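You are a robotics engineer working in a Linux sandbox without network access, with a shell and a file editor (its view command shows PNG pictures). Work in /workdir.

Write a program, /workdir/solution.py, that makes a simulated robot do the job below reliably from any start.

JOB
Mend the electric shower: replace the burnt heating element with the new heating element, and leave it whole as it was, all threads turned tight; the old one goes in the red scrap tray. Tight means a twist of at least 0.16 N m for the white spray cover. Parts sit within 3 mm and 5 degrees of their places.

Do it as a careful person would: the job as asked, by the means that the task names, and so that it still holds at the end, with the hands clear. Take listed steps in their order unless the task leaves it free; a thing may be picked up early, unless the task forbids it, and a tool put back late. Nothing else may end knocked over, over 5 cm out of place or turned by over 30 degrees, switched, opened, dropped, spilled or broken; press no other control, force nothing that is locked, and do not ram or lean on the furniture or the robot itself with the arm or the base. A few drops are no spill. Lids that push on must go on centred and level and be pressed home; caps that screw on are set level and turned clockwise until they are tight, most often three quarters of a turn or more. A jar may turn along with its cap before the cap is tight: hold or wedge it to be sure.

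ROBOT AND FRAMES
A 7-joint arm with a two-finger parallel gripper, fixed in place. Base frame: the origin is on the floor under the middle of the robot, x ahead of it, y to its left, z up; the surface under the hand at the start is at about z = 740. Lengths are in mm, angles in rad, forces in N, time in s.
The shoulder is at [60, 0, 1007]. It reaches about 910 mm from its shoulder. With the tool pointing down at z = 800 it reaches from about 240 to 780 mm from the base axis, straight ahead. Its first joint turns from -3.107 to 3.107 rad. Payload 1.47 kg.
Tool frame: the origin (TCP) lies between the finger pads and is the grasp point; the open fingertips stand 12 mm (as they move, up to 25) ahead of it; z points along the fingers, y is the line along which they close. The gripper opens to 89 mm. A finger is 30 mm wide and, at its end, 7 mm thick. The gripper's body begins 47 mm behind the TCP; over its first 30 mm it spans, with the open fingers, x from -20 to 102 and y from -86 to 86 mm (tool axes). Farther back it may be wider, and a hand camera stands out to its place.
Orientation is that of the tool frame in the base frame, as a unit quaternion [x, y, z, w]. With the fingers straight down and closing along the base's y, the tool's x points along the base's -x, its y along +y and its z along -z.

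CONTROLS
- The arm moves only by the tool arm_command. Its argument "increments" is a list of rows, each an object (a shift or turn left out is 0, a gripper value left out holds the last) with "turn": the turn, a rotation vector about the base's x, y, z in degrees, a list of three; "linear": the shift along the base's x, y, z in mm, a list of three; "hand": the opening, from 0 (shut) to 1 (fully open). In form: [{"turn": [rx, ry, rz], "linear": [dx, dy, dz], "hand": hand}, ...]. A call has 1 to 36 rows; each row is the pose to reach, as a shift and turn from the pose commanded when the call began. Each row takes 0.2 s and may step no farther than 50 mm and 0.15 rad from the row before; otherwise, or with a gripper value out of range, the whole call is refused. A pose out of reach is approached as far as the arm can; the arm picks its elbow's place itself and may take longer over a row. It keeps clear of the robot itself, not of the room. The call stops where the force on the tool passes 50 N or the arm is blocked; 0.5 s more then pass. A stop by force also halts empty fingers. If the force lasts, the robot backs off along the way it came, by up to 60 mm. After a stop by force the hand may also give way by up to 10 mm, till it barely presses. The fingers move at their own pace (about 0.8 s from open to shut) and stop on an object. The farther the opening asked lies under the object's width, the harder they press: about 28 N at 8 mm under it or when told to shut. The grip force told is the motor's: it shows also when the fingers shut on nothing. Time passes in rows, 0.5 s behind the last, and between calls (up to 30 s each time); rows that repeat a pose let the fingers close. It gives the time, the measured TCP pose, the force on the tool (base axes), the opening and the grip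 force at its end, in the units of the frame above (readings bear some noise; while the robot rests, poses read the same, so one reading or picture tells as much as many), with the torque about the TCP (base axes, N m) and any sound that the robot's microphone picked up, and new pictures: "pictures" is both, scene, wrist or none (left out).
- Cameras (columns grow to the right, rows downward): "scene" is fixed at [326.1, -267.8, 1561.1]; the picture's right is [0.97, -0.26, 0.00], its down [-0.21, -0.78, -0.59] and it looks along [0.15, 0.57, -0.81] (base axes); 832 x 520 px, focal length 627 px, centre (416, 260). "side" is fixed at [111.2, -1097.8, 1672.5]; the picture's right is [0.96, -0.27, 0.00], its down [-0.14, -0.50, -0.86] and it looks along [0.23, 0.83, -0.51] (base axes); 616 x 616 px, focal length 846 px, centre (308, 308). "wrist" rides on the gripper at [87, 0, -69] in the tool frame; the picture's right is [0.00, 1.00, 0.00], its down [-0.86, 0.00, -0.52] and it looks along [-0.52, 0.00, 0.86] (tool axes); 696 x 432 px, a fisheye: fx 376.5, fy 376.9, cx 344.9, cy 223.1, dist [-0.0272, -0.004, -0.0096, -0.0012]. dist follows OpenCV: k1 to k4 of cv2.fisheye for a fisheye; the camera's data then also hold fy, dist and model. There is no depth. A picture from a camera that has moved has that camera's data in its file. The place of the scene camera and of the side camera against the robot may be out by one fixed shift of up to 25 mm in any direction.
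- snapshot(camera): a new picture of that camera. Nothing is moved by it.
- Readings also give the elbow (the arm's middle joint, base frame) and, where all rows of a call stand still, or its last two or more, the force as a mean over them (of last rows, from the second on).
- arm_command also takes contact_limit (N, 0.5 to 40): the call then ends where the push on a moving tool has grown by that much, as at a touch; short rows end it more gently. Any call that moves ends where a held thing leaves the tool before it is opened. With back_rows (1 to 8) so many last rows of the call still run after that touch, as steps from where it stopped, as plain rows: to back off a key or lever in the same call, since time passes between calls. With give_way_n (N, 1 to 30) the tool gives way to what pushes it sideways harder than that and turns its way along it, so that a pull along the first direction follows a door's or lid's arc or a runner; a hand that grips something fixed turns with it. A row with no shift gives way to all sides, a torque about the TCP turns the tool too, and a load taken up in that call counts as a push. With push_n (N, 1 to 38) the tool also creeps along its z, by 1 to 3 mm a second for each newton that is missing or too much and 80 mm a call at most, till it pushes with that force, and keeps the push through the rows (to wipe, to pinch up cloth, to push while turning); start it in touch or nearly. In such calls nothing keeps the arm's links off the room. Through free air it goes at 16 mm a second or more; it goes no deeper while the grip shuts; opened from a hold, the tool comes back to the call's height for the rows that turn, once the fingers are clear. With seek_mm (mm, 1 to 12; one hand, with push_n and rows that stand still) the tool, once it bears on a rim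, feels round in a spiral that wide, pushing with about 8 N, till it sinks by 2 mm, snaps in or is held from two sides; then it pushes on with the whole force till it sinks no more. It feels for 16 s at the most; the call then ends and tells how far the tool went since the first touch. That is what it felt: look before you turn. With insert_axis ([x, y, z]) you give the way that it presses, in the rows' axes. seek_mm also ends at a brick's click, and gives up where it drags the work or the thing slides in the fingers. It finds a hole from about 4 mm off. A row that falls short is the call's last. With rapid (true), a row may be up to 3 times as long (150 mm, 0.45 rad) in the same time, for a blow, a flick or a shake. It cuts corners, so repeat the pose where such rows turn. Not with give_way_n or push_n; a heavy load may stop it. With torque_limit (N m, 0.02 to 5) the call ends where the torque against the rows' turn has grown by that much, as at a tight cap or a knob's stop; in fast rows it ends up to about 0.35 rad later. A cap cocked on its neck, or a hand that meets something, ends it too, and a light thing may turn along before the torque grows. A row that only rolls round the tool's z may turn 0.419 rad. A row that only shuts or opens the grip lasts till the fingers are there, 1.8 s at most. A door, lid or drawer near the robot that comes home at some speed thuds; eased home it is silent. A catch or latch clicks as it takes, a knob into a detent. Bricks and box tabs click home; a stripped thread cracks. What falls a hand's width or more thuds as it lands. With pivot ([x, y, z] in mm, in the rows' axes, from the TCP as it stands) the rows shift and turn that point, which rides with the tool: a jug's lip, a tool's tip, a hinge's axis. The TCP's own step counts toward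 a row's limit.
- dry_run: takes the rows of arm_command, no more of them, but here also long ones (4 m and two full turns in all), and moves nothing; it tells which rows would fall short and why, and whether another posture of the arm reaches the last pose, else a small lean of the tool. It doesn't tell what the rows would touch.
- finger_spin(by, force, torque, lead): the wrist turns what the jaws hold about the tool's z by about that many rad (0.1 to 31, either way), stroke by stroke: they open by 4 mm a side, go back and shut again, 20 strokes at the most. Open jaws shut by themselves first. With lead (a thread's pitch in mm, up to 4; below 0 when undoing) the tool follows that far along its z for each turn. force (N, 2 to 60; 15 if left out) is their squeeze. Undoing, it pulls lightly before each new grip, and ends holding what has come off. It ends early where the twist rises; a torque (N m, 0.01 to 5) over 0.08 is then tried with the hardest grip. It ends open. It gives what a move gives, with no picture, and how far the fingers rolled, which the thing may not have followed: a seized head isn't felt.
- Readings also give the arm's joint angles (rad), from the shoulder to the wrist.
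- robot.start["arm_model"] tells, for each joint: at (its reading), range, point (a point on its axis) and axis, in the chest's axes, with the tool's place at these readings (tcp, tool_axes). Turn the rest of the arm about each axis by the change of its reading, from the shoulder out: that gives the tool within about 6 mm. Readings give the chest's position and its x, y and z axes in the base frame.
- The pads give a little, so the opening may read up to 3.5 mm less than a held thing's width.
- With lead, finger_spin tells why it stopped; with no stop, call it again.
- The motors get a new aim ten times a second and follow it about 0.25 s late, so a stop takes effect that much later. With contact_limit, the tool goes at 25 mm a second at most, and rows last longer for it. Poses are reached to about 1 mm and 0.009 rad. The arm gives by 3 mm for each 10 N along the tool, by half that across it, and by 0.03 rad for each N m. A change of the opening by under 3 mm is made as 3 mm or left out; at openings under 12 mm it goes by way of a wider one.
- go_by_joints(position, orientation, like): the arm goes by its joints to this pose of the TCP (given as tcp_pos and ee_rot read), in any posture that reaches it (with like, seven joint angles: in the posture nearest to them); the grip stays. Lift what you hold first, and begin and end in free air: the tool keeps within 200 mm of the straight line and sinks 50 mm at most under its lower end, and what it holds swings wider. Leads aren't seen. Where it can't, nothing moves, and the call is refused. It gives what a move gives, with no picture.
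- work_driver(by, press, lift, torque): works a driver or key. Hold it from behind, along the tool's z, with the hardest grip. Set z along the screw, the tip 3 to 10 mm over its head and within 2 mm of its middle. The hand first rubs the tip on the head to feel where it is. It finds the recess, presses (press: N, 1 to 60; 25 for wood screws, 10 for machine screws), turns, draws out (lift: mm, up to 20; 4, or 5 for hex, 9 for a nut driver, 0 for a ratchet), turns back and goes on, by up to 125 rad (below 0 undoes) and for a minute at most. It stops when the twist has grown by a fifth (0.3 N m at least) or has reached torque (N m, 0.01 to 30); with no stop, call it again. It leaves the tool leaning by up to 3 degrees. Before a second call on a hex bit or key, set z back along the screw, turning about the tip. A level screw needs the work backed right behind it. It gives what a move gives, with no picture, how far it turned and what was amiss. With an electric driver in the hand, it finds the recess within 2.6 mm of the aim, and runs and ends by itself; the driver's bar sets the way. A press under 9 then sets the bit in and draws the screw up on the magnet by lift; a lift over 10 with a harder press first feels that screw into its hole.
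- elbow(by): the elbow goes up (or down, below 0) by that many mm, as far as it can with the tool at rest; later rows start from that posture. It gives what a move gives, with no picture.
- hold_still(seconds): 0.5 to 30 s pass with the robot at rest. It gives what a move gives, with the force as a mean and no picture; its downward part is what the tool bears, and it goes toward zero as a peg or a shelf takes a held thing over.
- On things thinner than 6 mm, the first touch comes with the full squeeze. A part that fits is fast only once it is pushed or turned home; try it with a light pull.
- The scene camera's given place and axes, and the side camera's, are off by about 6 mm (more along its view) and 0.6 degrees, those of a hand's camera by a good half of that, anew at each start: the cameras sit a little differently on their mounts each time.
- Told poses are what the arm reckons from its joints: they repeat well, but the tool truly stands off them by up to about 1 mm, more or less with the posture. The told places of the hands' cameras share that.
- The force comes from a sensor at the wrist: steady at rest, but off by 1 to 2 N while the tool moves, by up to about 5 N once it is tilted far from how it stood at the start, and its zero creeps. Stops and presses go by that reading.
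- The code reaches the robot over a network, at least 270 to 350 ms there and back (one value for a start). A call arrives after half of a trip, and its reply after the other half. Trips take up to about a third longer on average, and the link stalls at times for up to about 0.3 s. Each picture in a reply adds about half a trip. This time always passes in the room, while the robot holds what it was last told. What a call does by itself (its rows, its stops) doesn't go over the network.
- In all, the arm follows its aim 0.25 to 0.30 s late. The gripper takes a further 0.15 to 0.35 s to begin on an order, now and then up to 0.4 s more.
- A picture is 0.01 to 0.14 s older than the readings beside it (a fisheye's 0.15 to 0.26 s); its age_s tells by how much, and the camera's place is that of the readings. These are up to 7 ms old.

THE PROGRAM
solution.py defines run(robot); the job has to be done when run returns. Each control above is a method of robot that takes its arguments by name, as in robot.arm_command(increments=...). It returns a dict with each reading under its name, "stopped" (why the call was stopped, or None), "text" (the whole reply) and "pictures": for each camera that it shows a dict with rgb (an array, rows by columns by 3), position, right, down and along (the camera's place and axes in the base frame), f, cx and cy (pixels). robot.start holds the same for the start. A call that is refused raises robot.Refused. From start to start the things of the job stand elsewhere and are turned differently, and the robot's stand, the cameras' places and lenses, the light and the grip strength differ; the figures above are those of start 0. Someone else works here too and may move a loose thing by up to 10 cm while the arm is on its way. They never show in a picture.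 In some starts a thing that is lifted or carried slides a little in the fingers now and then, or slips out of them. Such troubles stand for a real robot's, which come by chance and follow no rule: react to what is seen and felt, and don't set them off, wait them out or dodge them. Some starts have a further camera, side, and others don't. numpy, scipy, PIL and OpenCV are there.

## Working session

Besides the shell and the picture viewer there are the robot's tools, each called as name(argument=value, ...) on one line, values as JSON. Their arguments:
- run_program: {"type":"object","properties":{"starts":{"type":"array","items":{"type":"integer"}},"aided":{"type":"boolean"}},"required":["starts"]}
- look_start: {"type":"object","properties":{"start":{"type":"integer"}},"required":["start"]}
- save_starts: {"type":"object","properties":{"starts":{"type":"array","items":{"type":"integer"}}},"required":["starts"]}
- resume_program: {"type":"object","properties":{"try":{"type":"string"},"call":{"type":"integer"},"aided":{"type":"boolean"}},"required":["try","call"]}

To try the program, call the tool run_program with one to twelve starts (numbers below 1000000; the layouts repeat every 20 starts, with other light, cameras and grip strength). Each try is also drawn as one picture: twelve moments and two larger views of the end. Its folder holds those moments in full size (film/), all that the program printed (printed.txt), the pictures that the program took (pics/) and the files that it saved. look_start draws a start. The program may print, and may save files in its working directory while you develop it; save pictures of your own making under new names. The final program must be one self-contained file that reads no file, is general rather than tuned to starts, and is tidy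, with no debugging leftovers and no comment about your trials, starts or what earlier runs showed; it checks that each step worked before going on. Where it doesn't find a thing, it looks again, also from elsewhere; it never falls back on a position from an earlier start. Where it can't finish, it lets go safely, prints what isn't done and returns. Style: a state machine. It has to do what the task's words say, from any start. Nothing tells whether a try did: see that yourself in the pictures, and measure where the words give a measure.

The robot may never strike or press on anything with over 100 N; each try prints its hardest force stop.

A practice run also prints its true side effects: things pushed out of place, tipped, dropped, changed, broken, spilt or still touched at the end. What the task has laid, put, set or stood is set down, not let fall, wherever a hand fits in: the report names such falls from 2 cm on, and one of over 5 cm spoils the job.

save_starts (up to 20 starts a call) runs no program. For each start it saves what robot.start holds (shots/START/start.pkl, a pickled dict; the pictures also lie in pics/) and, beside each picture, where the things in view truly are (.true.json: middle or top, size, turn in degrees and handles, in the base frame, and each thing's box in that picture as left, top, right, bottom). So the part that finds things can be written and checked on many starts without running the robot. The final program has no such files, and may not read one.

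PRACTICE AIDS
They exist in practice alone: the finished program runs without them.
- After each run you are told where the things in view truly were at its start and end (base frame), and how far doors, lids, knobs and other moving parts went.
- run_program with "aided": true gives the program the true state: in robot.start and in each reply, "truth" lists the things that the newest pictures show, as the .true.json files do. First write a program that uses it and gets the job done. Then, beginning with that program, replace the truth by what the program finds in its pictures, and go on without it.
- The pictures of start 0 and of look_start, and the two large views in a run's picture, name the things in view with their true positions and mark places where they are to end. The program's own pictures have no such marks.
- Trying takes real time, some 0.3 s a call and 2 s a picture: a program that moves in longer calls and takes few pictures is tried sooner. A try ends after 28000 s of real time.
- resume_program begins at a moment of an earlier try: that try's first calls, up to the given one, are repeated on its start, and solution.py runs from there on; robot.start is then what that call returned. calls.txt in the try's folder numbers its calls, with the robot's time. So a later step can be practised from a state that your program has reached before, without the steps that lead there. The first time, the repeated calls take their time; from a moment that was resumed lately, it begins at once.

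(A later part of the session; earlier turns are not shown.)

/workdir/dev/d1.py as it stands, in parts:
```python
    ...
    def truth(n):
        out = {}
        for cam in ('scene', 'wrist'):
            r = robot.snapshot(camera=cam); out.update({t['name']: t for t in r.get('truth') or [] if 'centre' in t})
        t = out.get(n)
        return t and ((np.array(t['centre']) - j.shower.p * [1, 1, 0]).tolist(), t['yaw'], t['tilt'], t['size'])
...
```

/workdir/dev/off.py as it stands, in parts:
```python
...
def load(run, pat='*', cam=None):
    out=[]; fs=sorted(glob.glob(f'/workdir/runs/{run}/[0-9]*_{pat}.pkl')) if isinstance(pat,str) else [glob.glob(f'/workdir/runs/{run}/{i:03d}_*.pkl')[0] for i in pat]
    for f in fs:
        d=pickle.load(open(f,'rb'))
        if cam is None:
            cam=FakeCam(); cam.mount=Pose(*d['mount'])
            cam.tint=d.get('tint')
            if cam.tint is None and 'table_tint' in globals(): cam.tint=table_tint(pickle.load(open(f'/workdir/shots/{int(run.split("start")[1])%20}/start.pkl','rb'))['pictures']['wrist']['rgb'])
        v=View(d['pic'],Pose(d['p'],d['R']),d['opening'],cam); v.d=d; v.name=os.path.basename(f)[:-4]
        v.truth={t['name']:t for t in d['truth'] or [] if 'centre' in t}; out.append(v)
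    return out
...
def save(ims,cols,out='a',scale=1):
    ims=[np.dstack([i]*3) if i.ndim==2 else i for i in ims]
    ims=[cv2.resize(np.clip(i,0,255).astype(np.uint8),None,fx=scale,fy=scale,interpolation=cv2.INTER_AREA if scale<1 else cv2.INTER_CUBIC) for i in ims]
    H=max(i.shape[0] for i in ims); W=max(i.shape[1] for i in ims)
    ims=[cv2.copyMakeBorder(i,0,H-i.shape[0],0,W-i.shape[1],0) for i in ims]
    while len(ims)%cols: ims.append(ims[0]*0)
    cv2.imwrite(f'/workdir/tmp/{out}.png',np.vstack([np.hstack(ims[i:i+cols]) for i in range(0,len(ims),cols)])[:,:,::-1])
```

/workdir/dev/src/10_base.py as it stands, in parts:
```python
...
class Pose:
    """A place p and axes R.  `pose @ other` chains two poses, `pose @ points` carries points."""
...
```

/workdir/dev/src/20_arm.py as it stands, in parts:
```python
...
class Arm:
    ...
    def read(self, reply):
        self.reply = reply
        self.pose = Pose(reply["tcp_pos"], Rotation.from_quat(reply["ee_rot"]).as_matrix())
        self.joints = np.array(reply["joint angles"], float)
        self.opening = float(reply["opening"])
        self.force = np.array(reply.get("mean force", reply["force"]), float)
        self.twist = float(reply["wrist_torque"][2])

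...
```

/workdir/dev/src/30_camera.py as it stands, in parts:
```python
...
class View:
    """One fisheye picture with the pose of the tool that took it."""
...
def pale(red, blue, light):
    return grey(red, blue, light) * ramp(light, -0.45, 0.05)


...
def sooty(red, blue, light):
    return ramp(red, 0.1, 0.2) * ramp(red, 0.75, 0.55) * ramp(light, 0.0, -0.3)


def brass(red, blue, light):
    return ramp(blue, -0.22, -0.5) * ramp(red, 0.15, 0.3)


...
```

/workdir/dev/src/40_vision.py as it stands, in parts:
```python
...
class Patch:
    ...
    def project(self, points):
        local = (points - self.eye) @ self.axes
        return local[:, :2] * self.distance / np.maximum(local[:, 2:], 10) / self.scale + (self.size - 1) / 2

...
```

run_program(starts=[0,6,7,13,15,9], aided=true)

```text
start 0: the program ran to its end; ended at 333 s after 137 calls; force stops 0; side effects: none; picture: runs/036_start0/film.png
truly, at the start (base frame, mm): new heating element middle [483.0, 226.0, 754.0], turned -98.0 degrees; white spray cover middle [570.0, 150.0, 850.0], turned -90.0 degrees; red scrap tray top [458.0, 16.0, 744.0], turned -60.0 degrees; element board middle [510.0, 340.0, 749.0], turned -90.0 degrees
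truly, at the end (base frame, mm): new heating element middle [483.0, 226.0, 754.0], turned -98.0 degrees; blue chamber cup middle [559.0, -149.0, 771.0], turned -90.0 degrees; white spray cover middle [320.0, 410.0, 787.0], turned 164.0 degrees; burnt heating element middle [429.0, 24.0, 753.0], turned -88.0 degrees; red scrap tray top [452.0, 10.0, 744.0], turned -59.0 degrees; red scrap tray middle [452.0, 10.0, 754.0], turned -59.0 degrees; element board middle [510.0, 340.0, 749.0], turned -90.0 degrees
!! 2 scrap: there is no room for the hand with the burnt heating element | p [420.  17. 975.] op 20 call 115
!! 2 park: there is no free place on the table | p [420.  17. 995.] op 20 call 116
!! 2 park: there is no free place on the table | p [ 420.   17. 1015.] op 20 call 117
!! 2 park: there is no free place on the table | p [ 420.   17. 1036.] op 20 call 118
!! 2 park: there is no free place on the table | p [ 420.   17. 1056.] op 20 call 119
!! 2 park: there is no free place on the table | p [ 420.   17. 1076.] op 20 call 120
!! 2 park: there is no free place on the table | p [ 420.   18. 1095.] op 20 call 121
!! 2 park: there is no free place on the table | p [ 420.   17. 1116.] op 20 call 122
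!! 2 park: there is no free place on the table | p [ 420.   17. 1135.] op 20 call 123
!! 2 park: there is no free place on the table | p [ 420.   17. 1155.] op 20 call 124
!! 2 park: there is no free place on the table | p [ 420.   17. 1176.] op 20 call 125
!! 2 park: there is no free place on the table | p [ 420.   17. 1195.] op 20 call 126
!! 2 park: there is no free place on the table | p [ 420.   17. 1215.] op 20 call 127
!! 2 park: there is no free place on the table | p [ 420.   17. 1235.] op 20 call 128
!! 2 park: there is no free place on the table | p [ 420.   17. 1255.] op 20 call 129
Stopped: there is no free place on the table.  Not done: putting the burnt heating element into the scrap tray; plugging the new heating element in; putting the blue cup back on; screwing the spray co

start 6: the program ran to its end; ended at 786 s after 345 calls; force stops 0; side effects: none; picture: runs/036_start6/film.png
truly, at the start (base frame, mm): new heating element middle [434.0, 400.0, 749.0], turned -102.0 degrees; white spray cover middle [570.0, 250.0, 850.0], turned -90.0 degrees; red scrap tray top [527.0, 59.0, 744.0], turned -125.0 degrees; red scrap tray middle [527.0, 59.0, 754.0], turned -125.0 degrees
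truly, at the end (base frame, mm): new heating element middle [570.0, 250.0, 838.0], turned 90.0 degrees; white spray cover middle [570.0, 250.0, 850.0], turned 158.0 degrees; burnt heating element middle [533.0, 58.0, 753.0], turned 56.0 degrees; red scrap tray top [527.0, 59.0, 744.0], turned -125.0 degrees; red scrap tray middle [527.0, 59.0, 754.0], turned -125.0 degrees; element board middle [510.0, 440.0, 749.0], turned -90.0 degrees; leaflet middle [853.0, 424.0, 873.0], turned -91.0 degrees
!! 4 set_on: the part has slipped from the fingers | p [642. 144. 951.] op 0 call 222
The shower is mended.

start 7: the program ran to its end; ended at 851 s after 421 calls; force stops 0; side effects: none; picture: runs/036_start7/film.png
truly, at the start (base frame, mm): new heating element middle [618.0, 399.0, 749.0], turned 88.0 degrees; white spray cover middle [570.0, 300.0, 850.0], turned -90.0 degrees; red scrap tray top [559.0, 86.0, 744.0], turned -123.0 degrees; red scrap tray middle [559.0, 86.0, 754.0], turned -123.0 degrees
truly, at the end (base frame, mm): new heating element middle [570.0, 300.0, 838.0], turned 89.0 degrees; white spray cover middle [570.0, 300.0, 850.0], turned 151.0 degrees; burnt heating element middle [556.0, 85.0, 753.0], turned -34.0 degrees; red scrap tray top [559.0, 86.0, 744.0], turned -123.0 degrees; element board middle [510.0, 490.0, 749.0], turned -90.0 degrees; red scrap tray middle [559.0, 86.0, 754.0], turned -123.0 degrees; leaflet middle [809.0, 599.0, 873.0], turned -81.0 degrees
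The shower is mended.

start 13: the program ran to its end; ended at 1399 s after 536 calls; force stops 0; side effects: none; picture: runs/036_start13/film.png
truly, at the start (base frame, mm): new heating element middle [604.0, 521.0, 749.0], turned -71.0 degrees; white spray cover middle [570.0, 350.0, 850.0], turned -90.0 degrees; red scrap tray top [419.0, 161.0, 744.0], turned -111.0 degrees
truly, at the end (base frame, mm): new heating element middle [599.0, 110.0, 749.0], turned -9.0 degrees; blue chamber cup middle [359.0, 571.0, 771.0], turned -90.0 degrees; white spray cover middle [321.0, 391.0, 787.0], turned 146.0 degrees; burnt heating element middle [417.0, 165.0, 753.0], turned 162.0 degrees; red scrap tray top [419.0, 161.0, 744.0], turned -111.0 degrees; leaflet middle [779.0, 471.0, 873.0], turned -82.0 degrees; element board middle [510.0, 540.0, 749.0], turned -90.0 degrees; red scrap tray middle [419.0, 161.0, 754.0], turned -111.0 degrees
!! 3 pick: there is no room for the hand with the new heating element | p [540. 327. 899.] op 89 call 195
!! 3 locate: a move fell short: out of reach | p [ 850.  -88. 1044.] op 88 call 262
!! 3 locate: a move fell short: out of reach | p [ 849.  -97. 1043.] op 88 call 297
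!! 3 locate: a place cannot be looked at | p [ 814. -118.  916.] op 88 call 334
!! 3 locate: a place cannot be looked at | p [851. -86. 879.] op 88 call 364
!! 3 locate: a place cannot be looked at | p [ 815. -122.  917.] op 88 call 401
!! 3 locate: a place cannot be looked at | p [850. -96. 879.] op 88 call 434
!! 3 pick: there is no room for the hand with the new heating element | p [655. 345. 873.] op 88 call 494
!! 3 pick: there is no room for the hand with the new heating element | p [655. 313. 916.] op 88 call 507
!! 3 pick: there is no room for the hand with the new heating element | p [658. 320. 914.] op 88 call 520
!! 3 pick: there is no room for the hand with the new heating element | p [658. 320. 914.] op 88 call 533
Stopped: there is no room for the hand with the new heating element.  Not done: plugging the new heating element in; putting the blue cup back on; screwing the spray cover on tight

start 15: the program ran to its end; ended at 591 s after 252 calls; force stops 0; side effects: none; picture: runs/036_start15/film.png
truly, at the start (base frame, mm): new heating element middle [473.0, 317.0, 749.0], turned -19.0 degrees; white spray cover middle [570.0, 300.0, 850.0], turned -90.0 degrees; red scrap tray top [509.0, 115.0, 744.0], turned -99.0 degrees
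truly, at the end (base frame, mm): new heating element middle [473.0, 317.0, 749.0], turned -19.0 degrees; blue chamber cup middle [680.0, 70.0, 771.0], turned -90.0 degrees; white spray cover middle [320.0, 510.0, 787.0], turned 149.0 degrees; burnt heating element middle [512.0, 110.0, 753.0], turned -6.0 degrees; red scrap tray top [509.0, 115.0, 744.0], turned -99.0 degrees; element board middle [510.0, 490.0, 749.0], turned -90.0 degrees; leaflet middle [879.0, 538.0, 873.0], turned -92.0 degrees; red scrap tray middle [509.0, 115.0, 754.0], turned -99.0 degrees
!! 2 pick: there is no room for the hand with the burnt heating element | p [627. 220. 944.] op 89 call 168
!! 2 pick: there is no room for the hand with the burnt heating element | p [624. 214. 944.] op 89 call 195
!! 2 locate: a move fell short: out of reach | p [658. 358. 948.] op 89 call 230
!! 2 recover: a move fell short: out of reach | p [657. 357. 959.] op 89 call 232
!! 2 recover: a move fell short: out of reach | p [655. 355. 968.] op 89 call 234
!! 2 recover: a move fell short: out of reach | p [654. 354. 972.] op 89 call 236
!! 2 recover: a move fell short: out of reach | p [653. 354. 977.] op 89 call 238
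!! 2 recover: a move fell short: out of reach | p [652. 353. 982.] op 89 call 240
!! 2 recover: a move fell short: out of reach | p [651. 353. 985.] op 89 call 242
!! 2 recover: a move fell short: out of reach | p [650. 352. 989.] op 89 call 244
!! 2 recover: a move fell short: out of reach | p [649. 352. 993.] op 89 call 246
!! 2 recover: a move fell short: out of reach | p [649. 351. 995.] op 89 call 248
!! 2 recover: a move fell short: out of reach | p [648. 351. 998.] op 89 call 250
Stopped: a move fell short: out of reach.  Not done: putting the burnt heating element into the scrap tray; plugging the new heating element in; putting the blue cup back on; screwing the spray cover

start 9: the program ran to its end; ended at 539 s after 237 calls; force stops 0; side effects: none; picture: runs/036_start9/film.png
truly, at the start (base frame, mm): new heating element middle [541.0, 152.0, 749.0], turned 85.0 degrees; white spray cover middle [570.0, 50.0, 850.0], turned -90.0 degrees; red scrap tray top [626.0, -150.0, 744.0], turned -75.0 degrees; element board middle [510.0, 240.0, 749.0], turned -90.0 degrees
truly, at the end (base frame, mm): new heating element middle [541.0, 152.0, 749.0], turned 85.0 degrees; blue chamber cup middle [319.0, 270.0, 771.0], turned -90.0 degrees; white spray cover middle [420.0, -170.0, 787.0], turned 173.0 degrees; burnt heating element middle [629.0, -154.0, 753.0], turned 2.0 degrees; red scrap tray top [626.0, -150.0, 744.0], turned -75.0 degrees; element board middle [510.0, 240.0, 749.0], turned -90.0 degrees; red scrap tray middle [626.0, -150.0, 754.0], turned -75.0 degrees; leaflet middle [785.0, 385.0, 873.0], turned -91.0 degrees
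!! 2 pick: there is no room for the hand with the burnt heating element | p [539. 139. 888.] op 89 call 162
!! 2 pick: there is no room for the hand with the burnt heating element | p [565. 100. 943.] op 89 call 174
!! 2 pick: there is no room for the hand with the burnt heating element | p [567. 100. 944.] op 89 call 183
!! 2 pick: there is no room for the hand with the burnt heating element | p [570.  99. 944.] op 89 call 192
!! 2 pick: there is no room for the hand with the burnt heating element | p [569.  98. 944.] op 89 call 204
!! 2 pick: there is no room for the hand with the burnt heating element | p [571. 100. 944.] op 89 call 213
!! 2 pick: there is no room for the hand with the burnt heating element | p [569. 100. 942.] op 89 call 225
!! 2 pick: there is no room for the hand with the burnt heating element | p [568. 102. 942.] op 89 call 234
Stopped: there is no room for the hand with the burnt heating element.  Not done: putting the burnt heating element into the scrap tray; plugging the new heating element in; putting the blue cup back
```

```bash
cd /workdir/runs; sed -n '/== scrap/,$p' 036_start15/log.txt | head -40 | cut -c1-190; echo; sed -n '/== scrap/,$p' 036_start9/log.txt | head -24 | cut -c1-190; echo;  sed -n '/== scrap/,$p' 036_start13/log.txt | head -70 | cut -c1-190
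```

```text
== scrap burnt t=306 call 125
   measure 18 scrap tray at [509.5 115.2 756.2] tilt 0.0 err [0.5 0.2 2.2] (yaw -99.0 tilt 0) agree 0.97
   grasp [507.07  99.84 777.54] pitch 50 heading 82 40 0.0 cost 0.0  
   touch -1.2 [507.3  99.8 776.3] F [ 1.  -2.5  0.9]
   release burnt heating element [507.3  99.8 776.3] T 0.07
   measure 19 scrap tray at [508.8 115.6 756.2] tilt 0.0 err [-0.2  0.6  2.2] (yaw -99.0 tilt 0) agree 0.89
== locate burnt t=329 call 135
   recognise 20 burnt heating element None truth ([512.0, 110.0, 753.0], -6.0, 90) agree 0.43
   recognise 26 burnt heating element None truth None agree 0.38
   UNWIND [521.9 144.8 887.3] [ 2.19 -0.62 -1.72  2.07 -0.7   1.09 -0.65]
   unwound [ 0.58  0.06 -0.29  1.56  0.02  1.53 -0.01]
   recognise 29 burnt heating element at [604.3 246.1 759.4] tilt 71.5 err [ 92.3 136.1   6.4] (yaw -6.0 tilt 90) agree 0.51
   recognise 32 burnt heating element None truth ([512.0, 110.0, 753.0], -6.0, 90) agree 0.45
== pick burnt t=407 call 168
!! 2 pick: there is no room for the hand with the burnt heating element | p [627. 220. 944.] op 89 call 168
   q [ 0.71  0.54 -0.46  1.43  0.24  1.23  1.03] ['pick', 'approach', '<lambda>', 'best']
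== recover burnt t=407 call 168
   release burnt heating element [627.3 219.8 944. ] T 0.01
== locate burnt t=414 call 171
   recognise 35 burnt heating element None truth ([512.0, 110.0, 753.0], -6.0, 90) agree 0.39
   recognise 41 burnt heating element at [600.4 239.6 774.4] tilt 64.9 err [ 88.4 129.6  21.4] (yaw -6.0 tilt 90) agree 0.47
   recognise 44 burnt heating element None truth ([512.0, 110.0, 753.0], -6.0, 90) agree 0.46
== pick burnt t=474 call 195
!! 2 pick: there is no room for the hand with the burnt heating element | p [624. 214. 944.] op 89 call 195
   q [ 1.09  0.73 -1.05  1.44  0.64  1.34  0.8 ] ['pick', 'approach', '<lambda>', 'best']
== recover burnt t=474 call 195
   release burnt heating element [624.5 213.6 943.7] T 0.0
== locate burnt t=480 call 198
   UNWIND [ 624.4  212.9 1004. ] [ 1.05  0.7  -1.08  1.3   0.61  1.49  0.83]
   unwound [ 0.41  0.06 -0.05  1.56  0.    1.53 -0.  ]
   recognise 47 burnt heating element None truth ([512.0, 110.0, 753.0], -6.0, 90) agree 0.42
   recognise 53 burnt heating element None truth ([512.0, 110.0, 753.0], -6.0, 90) agree 0.50
   recognise 56 burnt heating element None truth None agree 0.43
   UNWIND [660.4 359.6 888.4] [ 0.47  0.99  0.17  0.79 -0.14  1.38 -1.12]
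!! 2 locate: a move fell short: out of reach | p [658. 358. 948.] op 89 call 230
   q [ 0.49  1.04  0.17  0.52 -0.14  1.58 -1.14] ['locate', 'find', 'examine', 'look_at', 'travel', 'unwind', 'move', 'trace']
    : [302.0, 139.0, 1111.9] | out of reach, approached as far as the arm can: row 2 (row 2: the arm is stretched; short by 13.0 mm and 0.0 rad) | joints allow a turn about the tool's z of: 
== recover burnt t=560 call 230
   release burnt heating element [658.4 358.  948.5] T 0.01
!! 2 recover: a move fell short: out of reach | p [657. 357. 959.] op 89 call 232

== scrap burnt t=303 call 125
   measure 18 scrap tray at [ 626.6 -149.5  756.3] tilt 0.0 err [0.6 0.5 2.3] (yaw -75.0 tilt 0) agree 0.96
   grasp [ 626.49 -165.12  777.26] pitch 50 heading 89 40 0.0 cost 0.3  
   touch -1.2 [ 626.1 -165.7  776.1] F [ 0.5 -0.3  1. ]
   release burnt heating element [ 626.1 -165.7  776.1] T 0.07
   measure 19 scrap tray at [ 625.8 -149.9  756.3] tilt 0.0 err [-0.2  0.1  2.3] (yaw -75.0 tilt 0) agree 0.88
== locate burnt t=325 call 135
   recognise 20 burnt heating element None truth ([629.0, -154.0, 753.0], 2.0, 90) agree 0.88
   UNWIND [ 595.7 -147.6  888.1] [ 1.99 -0.25 -2.32  2.3  -0.73  0.17  0.56]
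   unwound [-0.19  0.05 -0.08  1.57  0.01  1.52 -0.  ]
   recognise 26 burnt heating element None truth ([629.0, -154.0, 753.0], 2.0, 90) agree 0.88
   recognise 29 burnt heating element at [544.3 129.8 766.4] tilt 56.3 err [-84.7 283.8  13.4] (yaw 2.0 tilt 90) agree 0.47
== pick burnt t=386 call 162
!! 2 pick: there is no room for the hand with the burnt heating element | p [539. 139. 888.] op 89 call 162
   q [ 0.79  0.21 -0.53  2.05  0.14  0.92  1.05] ['pick', 'approach', '<lambda>', 'best']
== recover burnt t=386 call 162
   release burnt heating element [538.9 139.2 888.2] T 0.01
== locate burnt t=393 call 165
   UNWIND [548.4 165.9 942.9] [ 1.24  0.3  -1.    1.89  0.28  1.1  -1.36]
   unwound [ 0.43  0.05 -0.1   1.56  0.01  1.53 -0.  ]
   recognise 32 burnt heating element at [545.8 129.9 764.8] tilt 53.9 err [-83.2 283.9  11.8] (yaw 2.0 tilt 90) agree 0.53
== pick burnt t=409 call 174
!! 2 pick: there is no room for the hand with the burnt heating element | p [565. 100. 943.] op 89 call 174
   q [ 0.28  0.17 -0.1   1.9   0.02  1.08  1.15] ['pick', 'approach', '<lambda>', 'best']

== scrap burnt t=312 call 125
   measure 18 scrap tray at [418.9 160.6 756.2] tilt 0.0 err [-0.1 -0.4  2.2] (yaw -111.0 tilt 0) agree 0.97
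   grasp [424.56 175.38 777.26] pitch 50 heading -111 40 0.0 cost 0.0  
   touch -1.3 [424.1 175.3 776. ] F [-0.9 -1.5  1.5]
   release burnt heating element [424.1 175.3 776. ] T 0.05
   measure 19 scrap tray at [418.3 160.4 756.2] tilt 0.0 err [-0.7 -0.6  2.2] (yaw -111.0 tilt 0) agree 0.89
== locate burnt t=338 call 135
   UNWIND [417.4 198.7 889. ] [ 2.1  -0.94 -1.37  2.3  -0.96  1.29 -0.41]
   unwound [ 0.75  0.06 -0.26  1.56  0.02  1.52 -0.01]
   recognise 20 burnt heating element None truth ([417.0, 165.0, 753.0], 162.0, 90) agree 0.89
   recognise 26 burnt heating element None truth None agree 0.40
   recognise 29 burnt heating element None truth None agree 0.47
   recognise 32 burnt heating element None truth ([417.0, 165.0, 753.0], 162.0, 90) agree 0.39
   recognise 35 burnt heating element None truth ([417.0, 165.0, 753.0], 162.0, 90) agree 0.39
   measure 38 burnt heating element at [418.3 163.5 754.2] tilt 90.0 err [ 1.3 -1.5  1.2] (yaw 162.0 tilt 90) agree 0.51
   recognise 38 burnt heating element at [418.3 163.5 754.2] tilt 90.0 err [ 1.3 -1.5  1.2] (yaw 162.0 tilt 90) agree 0.51
== locate new t=458 call 181
   recognise 41 new heating element at [567.2 350.3 746.3] tilt 32.6 err [ -36.8 -170.7   -2.7] (yaw -71.0 tilt 90) agree 0.52
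   recognise 44 new heating element None truth ([604.0, 521.0, 749.0], -71.0, 90) agree 0.52
   holes [-0.57 -0.37  0.  ]
   socket empty True
== pick new t=489 call 195
!! 3 pick: there is no room for the hand with the new heating element | p [540. 327. 899.] op 89 call 195
   q [ 1.01  0.22 -0.39  2.23  0.31  0.18 -0.24] ['pick', 'approach', '<lambda>', 'best']
== recover new t=489 call 195
   release new heating element [540.5 327.4 898.9] T 0.0
== locate new t=495 call 198
   recognise 48 new heating element None truth ([604.0, 521.0, 749.0], -71.0, 90) agree 0.52
   holes [-0.51 -0.28  0.  ]
   socket empty True
   measure 55 new heating element at [603.8 520.4 751.2] tilt 90.0 err [-0.2 -0.6  2.2] (yaw -71.0 tilt 90) agree 0.86
   recognise 55 new heating element at [603.8 520.4 751.2] tilt 90.0 err [-0.2 -0.6  2.2] (yaw -71.0 tilt 90) agree 0.86
== pick new t=537 call 219
   grasp [585.17 514.08 770.43] pitch 20 heading 19 38 20 cost 0.8 feel 
   measure 58 new heating element at [603.4 520.7 751.2] tilt 90.0 err [-0.6 -0.3  2.2] (yaw -71.0 tilt 90) agree 0.82
   grasp [584.71 514.38 770.43] pitch 20 heading 19 38 20 cost 0.8 feel 
   touch -0.2 [584.9 515.1 767.6] F [-0.2 -0.1 -0.2]
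   shut 20.0 gf 28.1 p [585.1 514.9 770.2]
== park new t=560 call 228
   parking [600.  110.  742.2] heading 82 pitch 20
   touch -0.2 [597.5  89.8 770.2] F [ 0.2 -0.5 -0.9]
   release new heating element [597.5  89.8 770.2] T 0.01
== locate new t=575 call 234
   recognise 59 new heating element None truth ([599.0, 110.0, 749.0], -9.0, 90) agree 0.82
   recognise 65 new heating element None truth ([599.0, 110.0, 749.0], -9.0, 90) agree 0.82
   recognise 68 new heating element None truth ([599.0, 110.0, 749.0], -9.0, 90) agree 0.82
   UNWIND [850.3 -88.3 878.7] [ 0.19  1.08 -0.71  0.99  1.1   0.89  2.2 ]
!! 3 locate: a move fell short: out of reach | p [ 850.  -88. 1044.] op 88 call 262
   q [-0.07  1.12 -0.71  0.34  0.94  1.3   2.54] ['locate', 'find', 'examine', 'look_at', 'travel', 'unwind', 'move', 'trace']
    : [338.2, -53.0, 1097.9] | out of reach, approached as far as the arm can: row 5 (row 5: the arm is stretched; short by 28.0 mm and 0.0 rad) | joints allow a turn about the tool's z of: 
== recover new t=648 call 262
   release new heating element [ 850.3  -88.5 1044.3] T -0.04
== locate new t=653 call 265
   recognise 71 new heating element None truth ([599.0, 110.0, 749.0], -9.0, 90) agree 0.82
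   UNWIND [565.2 101.6 890.5] [ 1.32  0.08 -1.07  2.48  0.37  0.09 -0.29]
   unwound [ 0.26  0.06 -0.06  1.56  0.    1.53  0.  ]
   recognise 77 new heating element None truth ([599.0, 110.0, 749.0], -9.0, 90) agree 0.82
   recognise 80 new heating element None truth ([599.0, 110.0, 749.0], -9.0, 90) agree 0.82
   UNWIND [850.4 -96.8 879.2] [-0.04  0.98 -0.24  1.01  0.62  0.74  2.36]
!! 3 locate: a move fell short: out of reach | p [ 849.  -97. 1043.] op 88 call 297
   q [-0.14  1.06 -0.22  0.39  0.46  1.22  2.6 ] ['locate', 'find', 'examine', 'look_at', 'travel', 'unwind', 'move', 'trace']
    : [337.0, -51.1, 1104.2] | out of reach, approached as far as the arm can: row 5 (row 5: the arm is stretched; short by 30.0 mm and 0.0 rad) | joints allow a turn about the tool's z of: 
== recover new t=740 call 297
   release new heating element [ 848.6  -96.6 1043.2] T 0.0
== locate new t=744 call 300
   recognise 83 new heating element None truth ([599.0, 110.0, 749.0], -9.0, 90) agree 0.82
   recognise 89 new heating element None truth ([599.0, 110.0, 749.0], -9.0, 90) agree 0.82
   recognise 92 new heating element None truth ([599.0, 110.0, 749.0], -9.0, 90) agree 0.82
!! 3 locate: a place cannot be looked at | p [ 814. -118.  916.] op 88 call 334
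   q [-0.54  0.92  0.74  1.19 -1.09  0.91 -2.11] ['locate', 'find', 'examine', 'look_at']
```

```bash
cd /workdir/runs; sed -n '/== scrap/,$p' 036_start6/log.txt | cut -c1-170 | head -120
```

```text
== scrap burnt t=295 call 123
   measure 18 scrap tray at [527.1  58.2 754.1] tilt 0.0 err [ 0.1 -0.8  0.1] (yaw -125.0 tilt 0) agree 0.96
   grasp [539.38  49.5  775.28] pitch 50 heading 145 40 0.0 cost 1.0  
   touch -0.8 [539.5  49.6 774.5] F [-1.5 -1.  -0.5]
   release burnt heating element [539.5  49.6 774.5] T -0.15
   measure 19 scrap tray at [525.4  59.1 754.1] tilt 0.0 err [-1.6  0.1  0.1] (yaw -125.0 tilt 0) agree 0.89
== locate burnt t=325 call 134
   recognise 20 burnt heating element None truth ([533.0, 58.0, 753.0], 56.0, 90) agree 0.89
   measure 26 burnt heating element at [590.6 172.7 749.1] tilt 90.0 err [ 57.6 114.7  -3.9] (yaw 56.0 tilt 90) agree 0.54
   recognise 26 burnt heating element at [590.6 172.7 749.1] tilt 90.0 err [ 57.6 114.7  -3.9] (yaw 56.0 tilt 90) agree 0.54
   recognise 29 burnt heating element at [532.8  58.5 756.2] tilt 72.2 err [-0.2  0.5  3.2] (yaw 56.0 tilt 90) agree 0.51
== locate new t=378 call 158
   UNWIND [611.4 143.9 946.8] [ 1.16  0.69 -1.21  1.61  0.66  1.31  0.74]
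   unwound [ 0.37  0.05 -0.12  1.57  0.01  1.52 -0.01]
   recognise 32 new heating element at [534.1 279.1 793. ] tilt 82.1 err [ 100.1 -120.9   44. ] (yaw -102.0 tilt 90) agree 0.43
   measure 35 new heating element at [431.9 399.4 749.1] tilt 90.0 err [-2.1 -0.6  0.1] (yaw -102.0 tilt 90) agree 0.70
   recognise 35 new heating element at [431.9 399.4 749.1] tilt 90.0 err [-2.1 -0.6  0.1] (yaw -102.0 tilt 90) agree 0.70
== pick new t=413 call 173
   grasp [403.91 405.2  767.27] pitch 55 heading -12 38 20 cost -2.0 feel ready
   measure 38 new heating element at [432.7 398.5 749.1] tilt 90.0 err [-1.3 -1.5  0.1] (yaw -102.0 tilt 90) agree 0.84
   grasp [404.63 403.96 767.27] pitch 55 heading -11 38 20 cost -2.0 feel ready
   touch -0.1 [404.6 404.  764.8] F [-0.3  0.4  1.1]
   shut 20.0 gf 27.5 p [404.8 403.9 767.1]
== plug new t=433 call 182
   tap True [551.  285.2 864.8] aimed [550.9  285.45 857.68] F [-0.6  0.2  0.8] 
   touch -0.9 [551.  285.2 864.8] F [-0.6  0.2  0.8]
   pins 39 (array([ 0.2 , -0.63,  0.  ]), array([16.33, -0.63, 55.34])) 0.56 ([571.0, 250.0, 855.0], 0)
   holes [-1.7  -0.27  0.  ]
   tap False [549.8 249.2 869.5] aimed [549.95 249.81 869.3 ] F [-0.1  0.4 -0.2] [ 0.77 -0.46 -4.33]
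   tap True [550.1 249.8 867.1] aimed [549.95 249.81 862.3 ] F [-0.5  0.2  1.2] 
   release new heating element [550.1 249.8 867.1] T -0.02
== press new t=474 call 201
   touch 1.4 [569.5 249.2 888.4] F [-0.4 -0.4  0.7]
   HEARD  snap t 489.8 call 207 [569.4 249.2 886.8]
   bear 18 [569.4 249.2 886.8] F [-3.45 -1.47 14.37] 
   bear 37 [569.2 249.1 886.7] F [-3.56 -1.56 32.67] 
   OFF [ -7.   -2.7 -24.2] [1.28 0.05 2.98]
   touch 0.2 [568.9 249.1 887.2] F [-0.5 -0.3  0. ]
== pick blue t=502 call 214
   grasp [720.44  29.83 791.03] pitch -0 heading -0 74 50 cost 0.0  ready
   measure 40 blue cup at [719.9  29.9 768.8] tilt 0.1 err [-1.1 -0.1 -2.2] (yaw -90.0 tilt 0) agree 0.95
   grasp [719.95  29.87 791.03] pitch -0 heading -0 74 50 cost 0.0  ready
   shut 49.7 gf 27.9 p [719.9  29.8 791. ]
== set_on blue t=516 call 221
   HEARD  thud t 518.9 call 222 [641.6 144.3 951.2]
!! 4 set_on: the part has slipped from the fingers | p [642. 144. 951.] op 0 call 222
   q [ 0.76  0.56 -0.7   1.46  0.37  1.26  0.02] ['set_on', 'travel', 'trace', 'check_hold']
    : [220.0, 106.0, 1234.9] | joints allow a turn about the tool's z of: [3.316, -3.316] | 
== recover blue t=519 call 222
   release blue cup [641.6 144.3 951.2] T 0.01
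== locate blue t=525 call 225
   UNWIND [565.9 124.4 888.5] [ 0.86  0.17 -0.7   2.62 -0.3  -0.46  0.3 ]
   unwound [ 0.17  0.05  0.07  1.57 -0.01  1.52  0.  ]
   measure 41 blue cup at [681.7  88.4 771.1] tilt 0.0 err [-1.3 -1.6  0.1] (yaw -62.0 tilt 0) agree 0.92
   recognise 41 blue cup at [681.7  88.4 771.1] tilt 0.0 err [-1.3 -1.6  0.1] (yaw -62.0 tilt 0) agree 0.92
   uneven 0.060 44 face tilt 0
   measure 45 blue cup at [682.1  89.  771.1] tilt 0.0 err [-0.9 -1.   0.1] (yaw -62.0 tilt 0) agree 0.92
   recognise 45 blue cup at [682.1  89.  771.1] tilt 0.0 err [-0.9 -1.   0.1] (yaw -62.0 tilt 0) agree 0.92
   uneven 0.056 48 face tilt 0
== pick blue t=571 call 246
   grasp [682.05  88.98 793.3 ] pitch 0 heading -0 74 50 cost 0.0  ready
   measure 49 blue cup at [682.9  89.5 771.1] tilt 0.0 err [-0.1 -0.5  0.1] (yaw -62.0 tilt 0) agree 0.97
   grasp [682.89  89.48 793.3 ] pitch 0 heading -0 74 50 cost 0.0  ready
   shut 49.1 gf 27.8 p [682.5  90.1 792.8]
== set_on blue t=585 call 253
   in hand True 50 [-0.78 -0.   25.83] pitch 0.0 at [568.1 249.7 917.9] tilt 0.1 err [-0.9 -0.3 -1.1] (yaw -60.0 tilt 0) 0.98
   touch -0.7 [569.6 250.1 867.2] F [-0.1 -0.3 -0.1]
   release blue cup [569.6 250.1 867.2] T 0.0
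== press blue t=607 call 265
   touch 1.1 [570.2 249.9 895.3] F [-0.7 -0.8  0.3]
   bear 18 [570.6 250.2 895. ] F [-3.03 -1.7  14.1 ] 
   HEARD  snap t 617.9 call 271 [570.3 249.6 893.9]
   bear 37 [570.3 249.6 893.9] F [-3.74 -2.69 32.17] 
   OFF [ -6.4  -3.1 -24.8] [2.66 0.48 4.61]
   touch -0.2 [569.9 250.  894. ] F [-0.5 -0.6  0.2]
== pick spray t=628 call 277
   grasp [ 420.75 -109.96  844.22] pitch 0 heading -0 58 40.0 cost 0.0  ready
   measure 51 spray cover at [ 421.5 -109.7  788.6] tilt 0.4 err [-0.5  0.3  1.6] (yaw 151.0 tilt 0) 
   grasp [ 421.2  -109.7   843.56] pitch 0 heading -0 58 40.0 cost 0.0  ready
   shut 39.7 gf 28.0 p [ 421.  -110.2  843.5]
== set_on spray t=642 call 284
   in hand True 52 [-0.1  -0.07 25.83] pitch 0.3 at [568.6 248.8 935. ] tilt 0.6 err [-1.4 -0.2 -0. ] (yaw 151.0 tilt 1) 0.98
   touch 0.3 [568.6 250.1 911.2] F [-1.  -0.4  0. ]
   release spray cover [568.6 250.1 911.2] T 0.01
== tighten spray t=665 call 296
   measure 53 spray cover at [569.2 249.7 855.5] tilt 0.3 err [-0.8 -0.3 -0.5] (yaw 151.0 tilt 0) 
   tight at (1.539584413525199, -1) -0.23
   release spray cover [568.9 250.  905.4] T 0.28
== inspect spray t=782 call 343
   inspect (array([-0.16,  0.17, -0.08]), 0.1631242933920823)
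The shower is mended.
```

```bash
cd /workdir/dev; python3 - <<'E'
s=open('off.py').read()
s=s.replace("v=View(d['pic'],Pose(d['p'],d['R']),d['opening'],cam);","v=View(d['pic'],Pose(d['p'],d['R']),d['opening'],cam,d.get('load',()));")
open('off.py','w').write(s)
E
cat > q1.py <<'E'
from off import *
ims=[]
for run,idx,name in [('036_start15',20,'burnt'),('036_start9',20,'burnt'),('036_start13',59,'new'),('036_start6',20,'burnt')]:
    for v in load(run,[idx,idx+1,idx+2]):
        t=v.truth[name+' heating element']; c=v.project(np.array(t['centre'])).astype(int); x0,y0=max(c[0]-60,0),max(c[1]-60,0)
        crop=lambda im: im[y0:y0+120,x0:x0+120]
        col=np.moveaxis(v.colour-v.camera.tint,2,0)
        ims.append(crop(v.rgb*1.3)); ims.append(crop(np.dstack([brass(*col),pale(*col),sooty(*col)])*255))
        P=np.array(t['centre'])
save(ims,6,scale=2.1)
E
python3 q1.py
```

```text
(no output)
```

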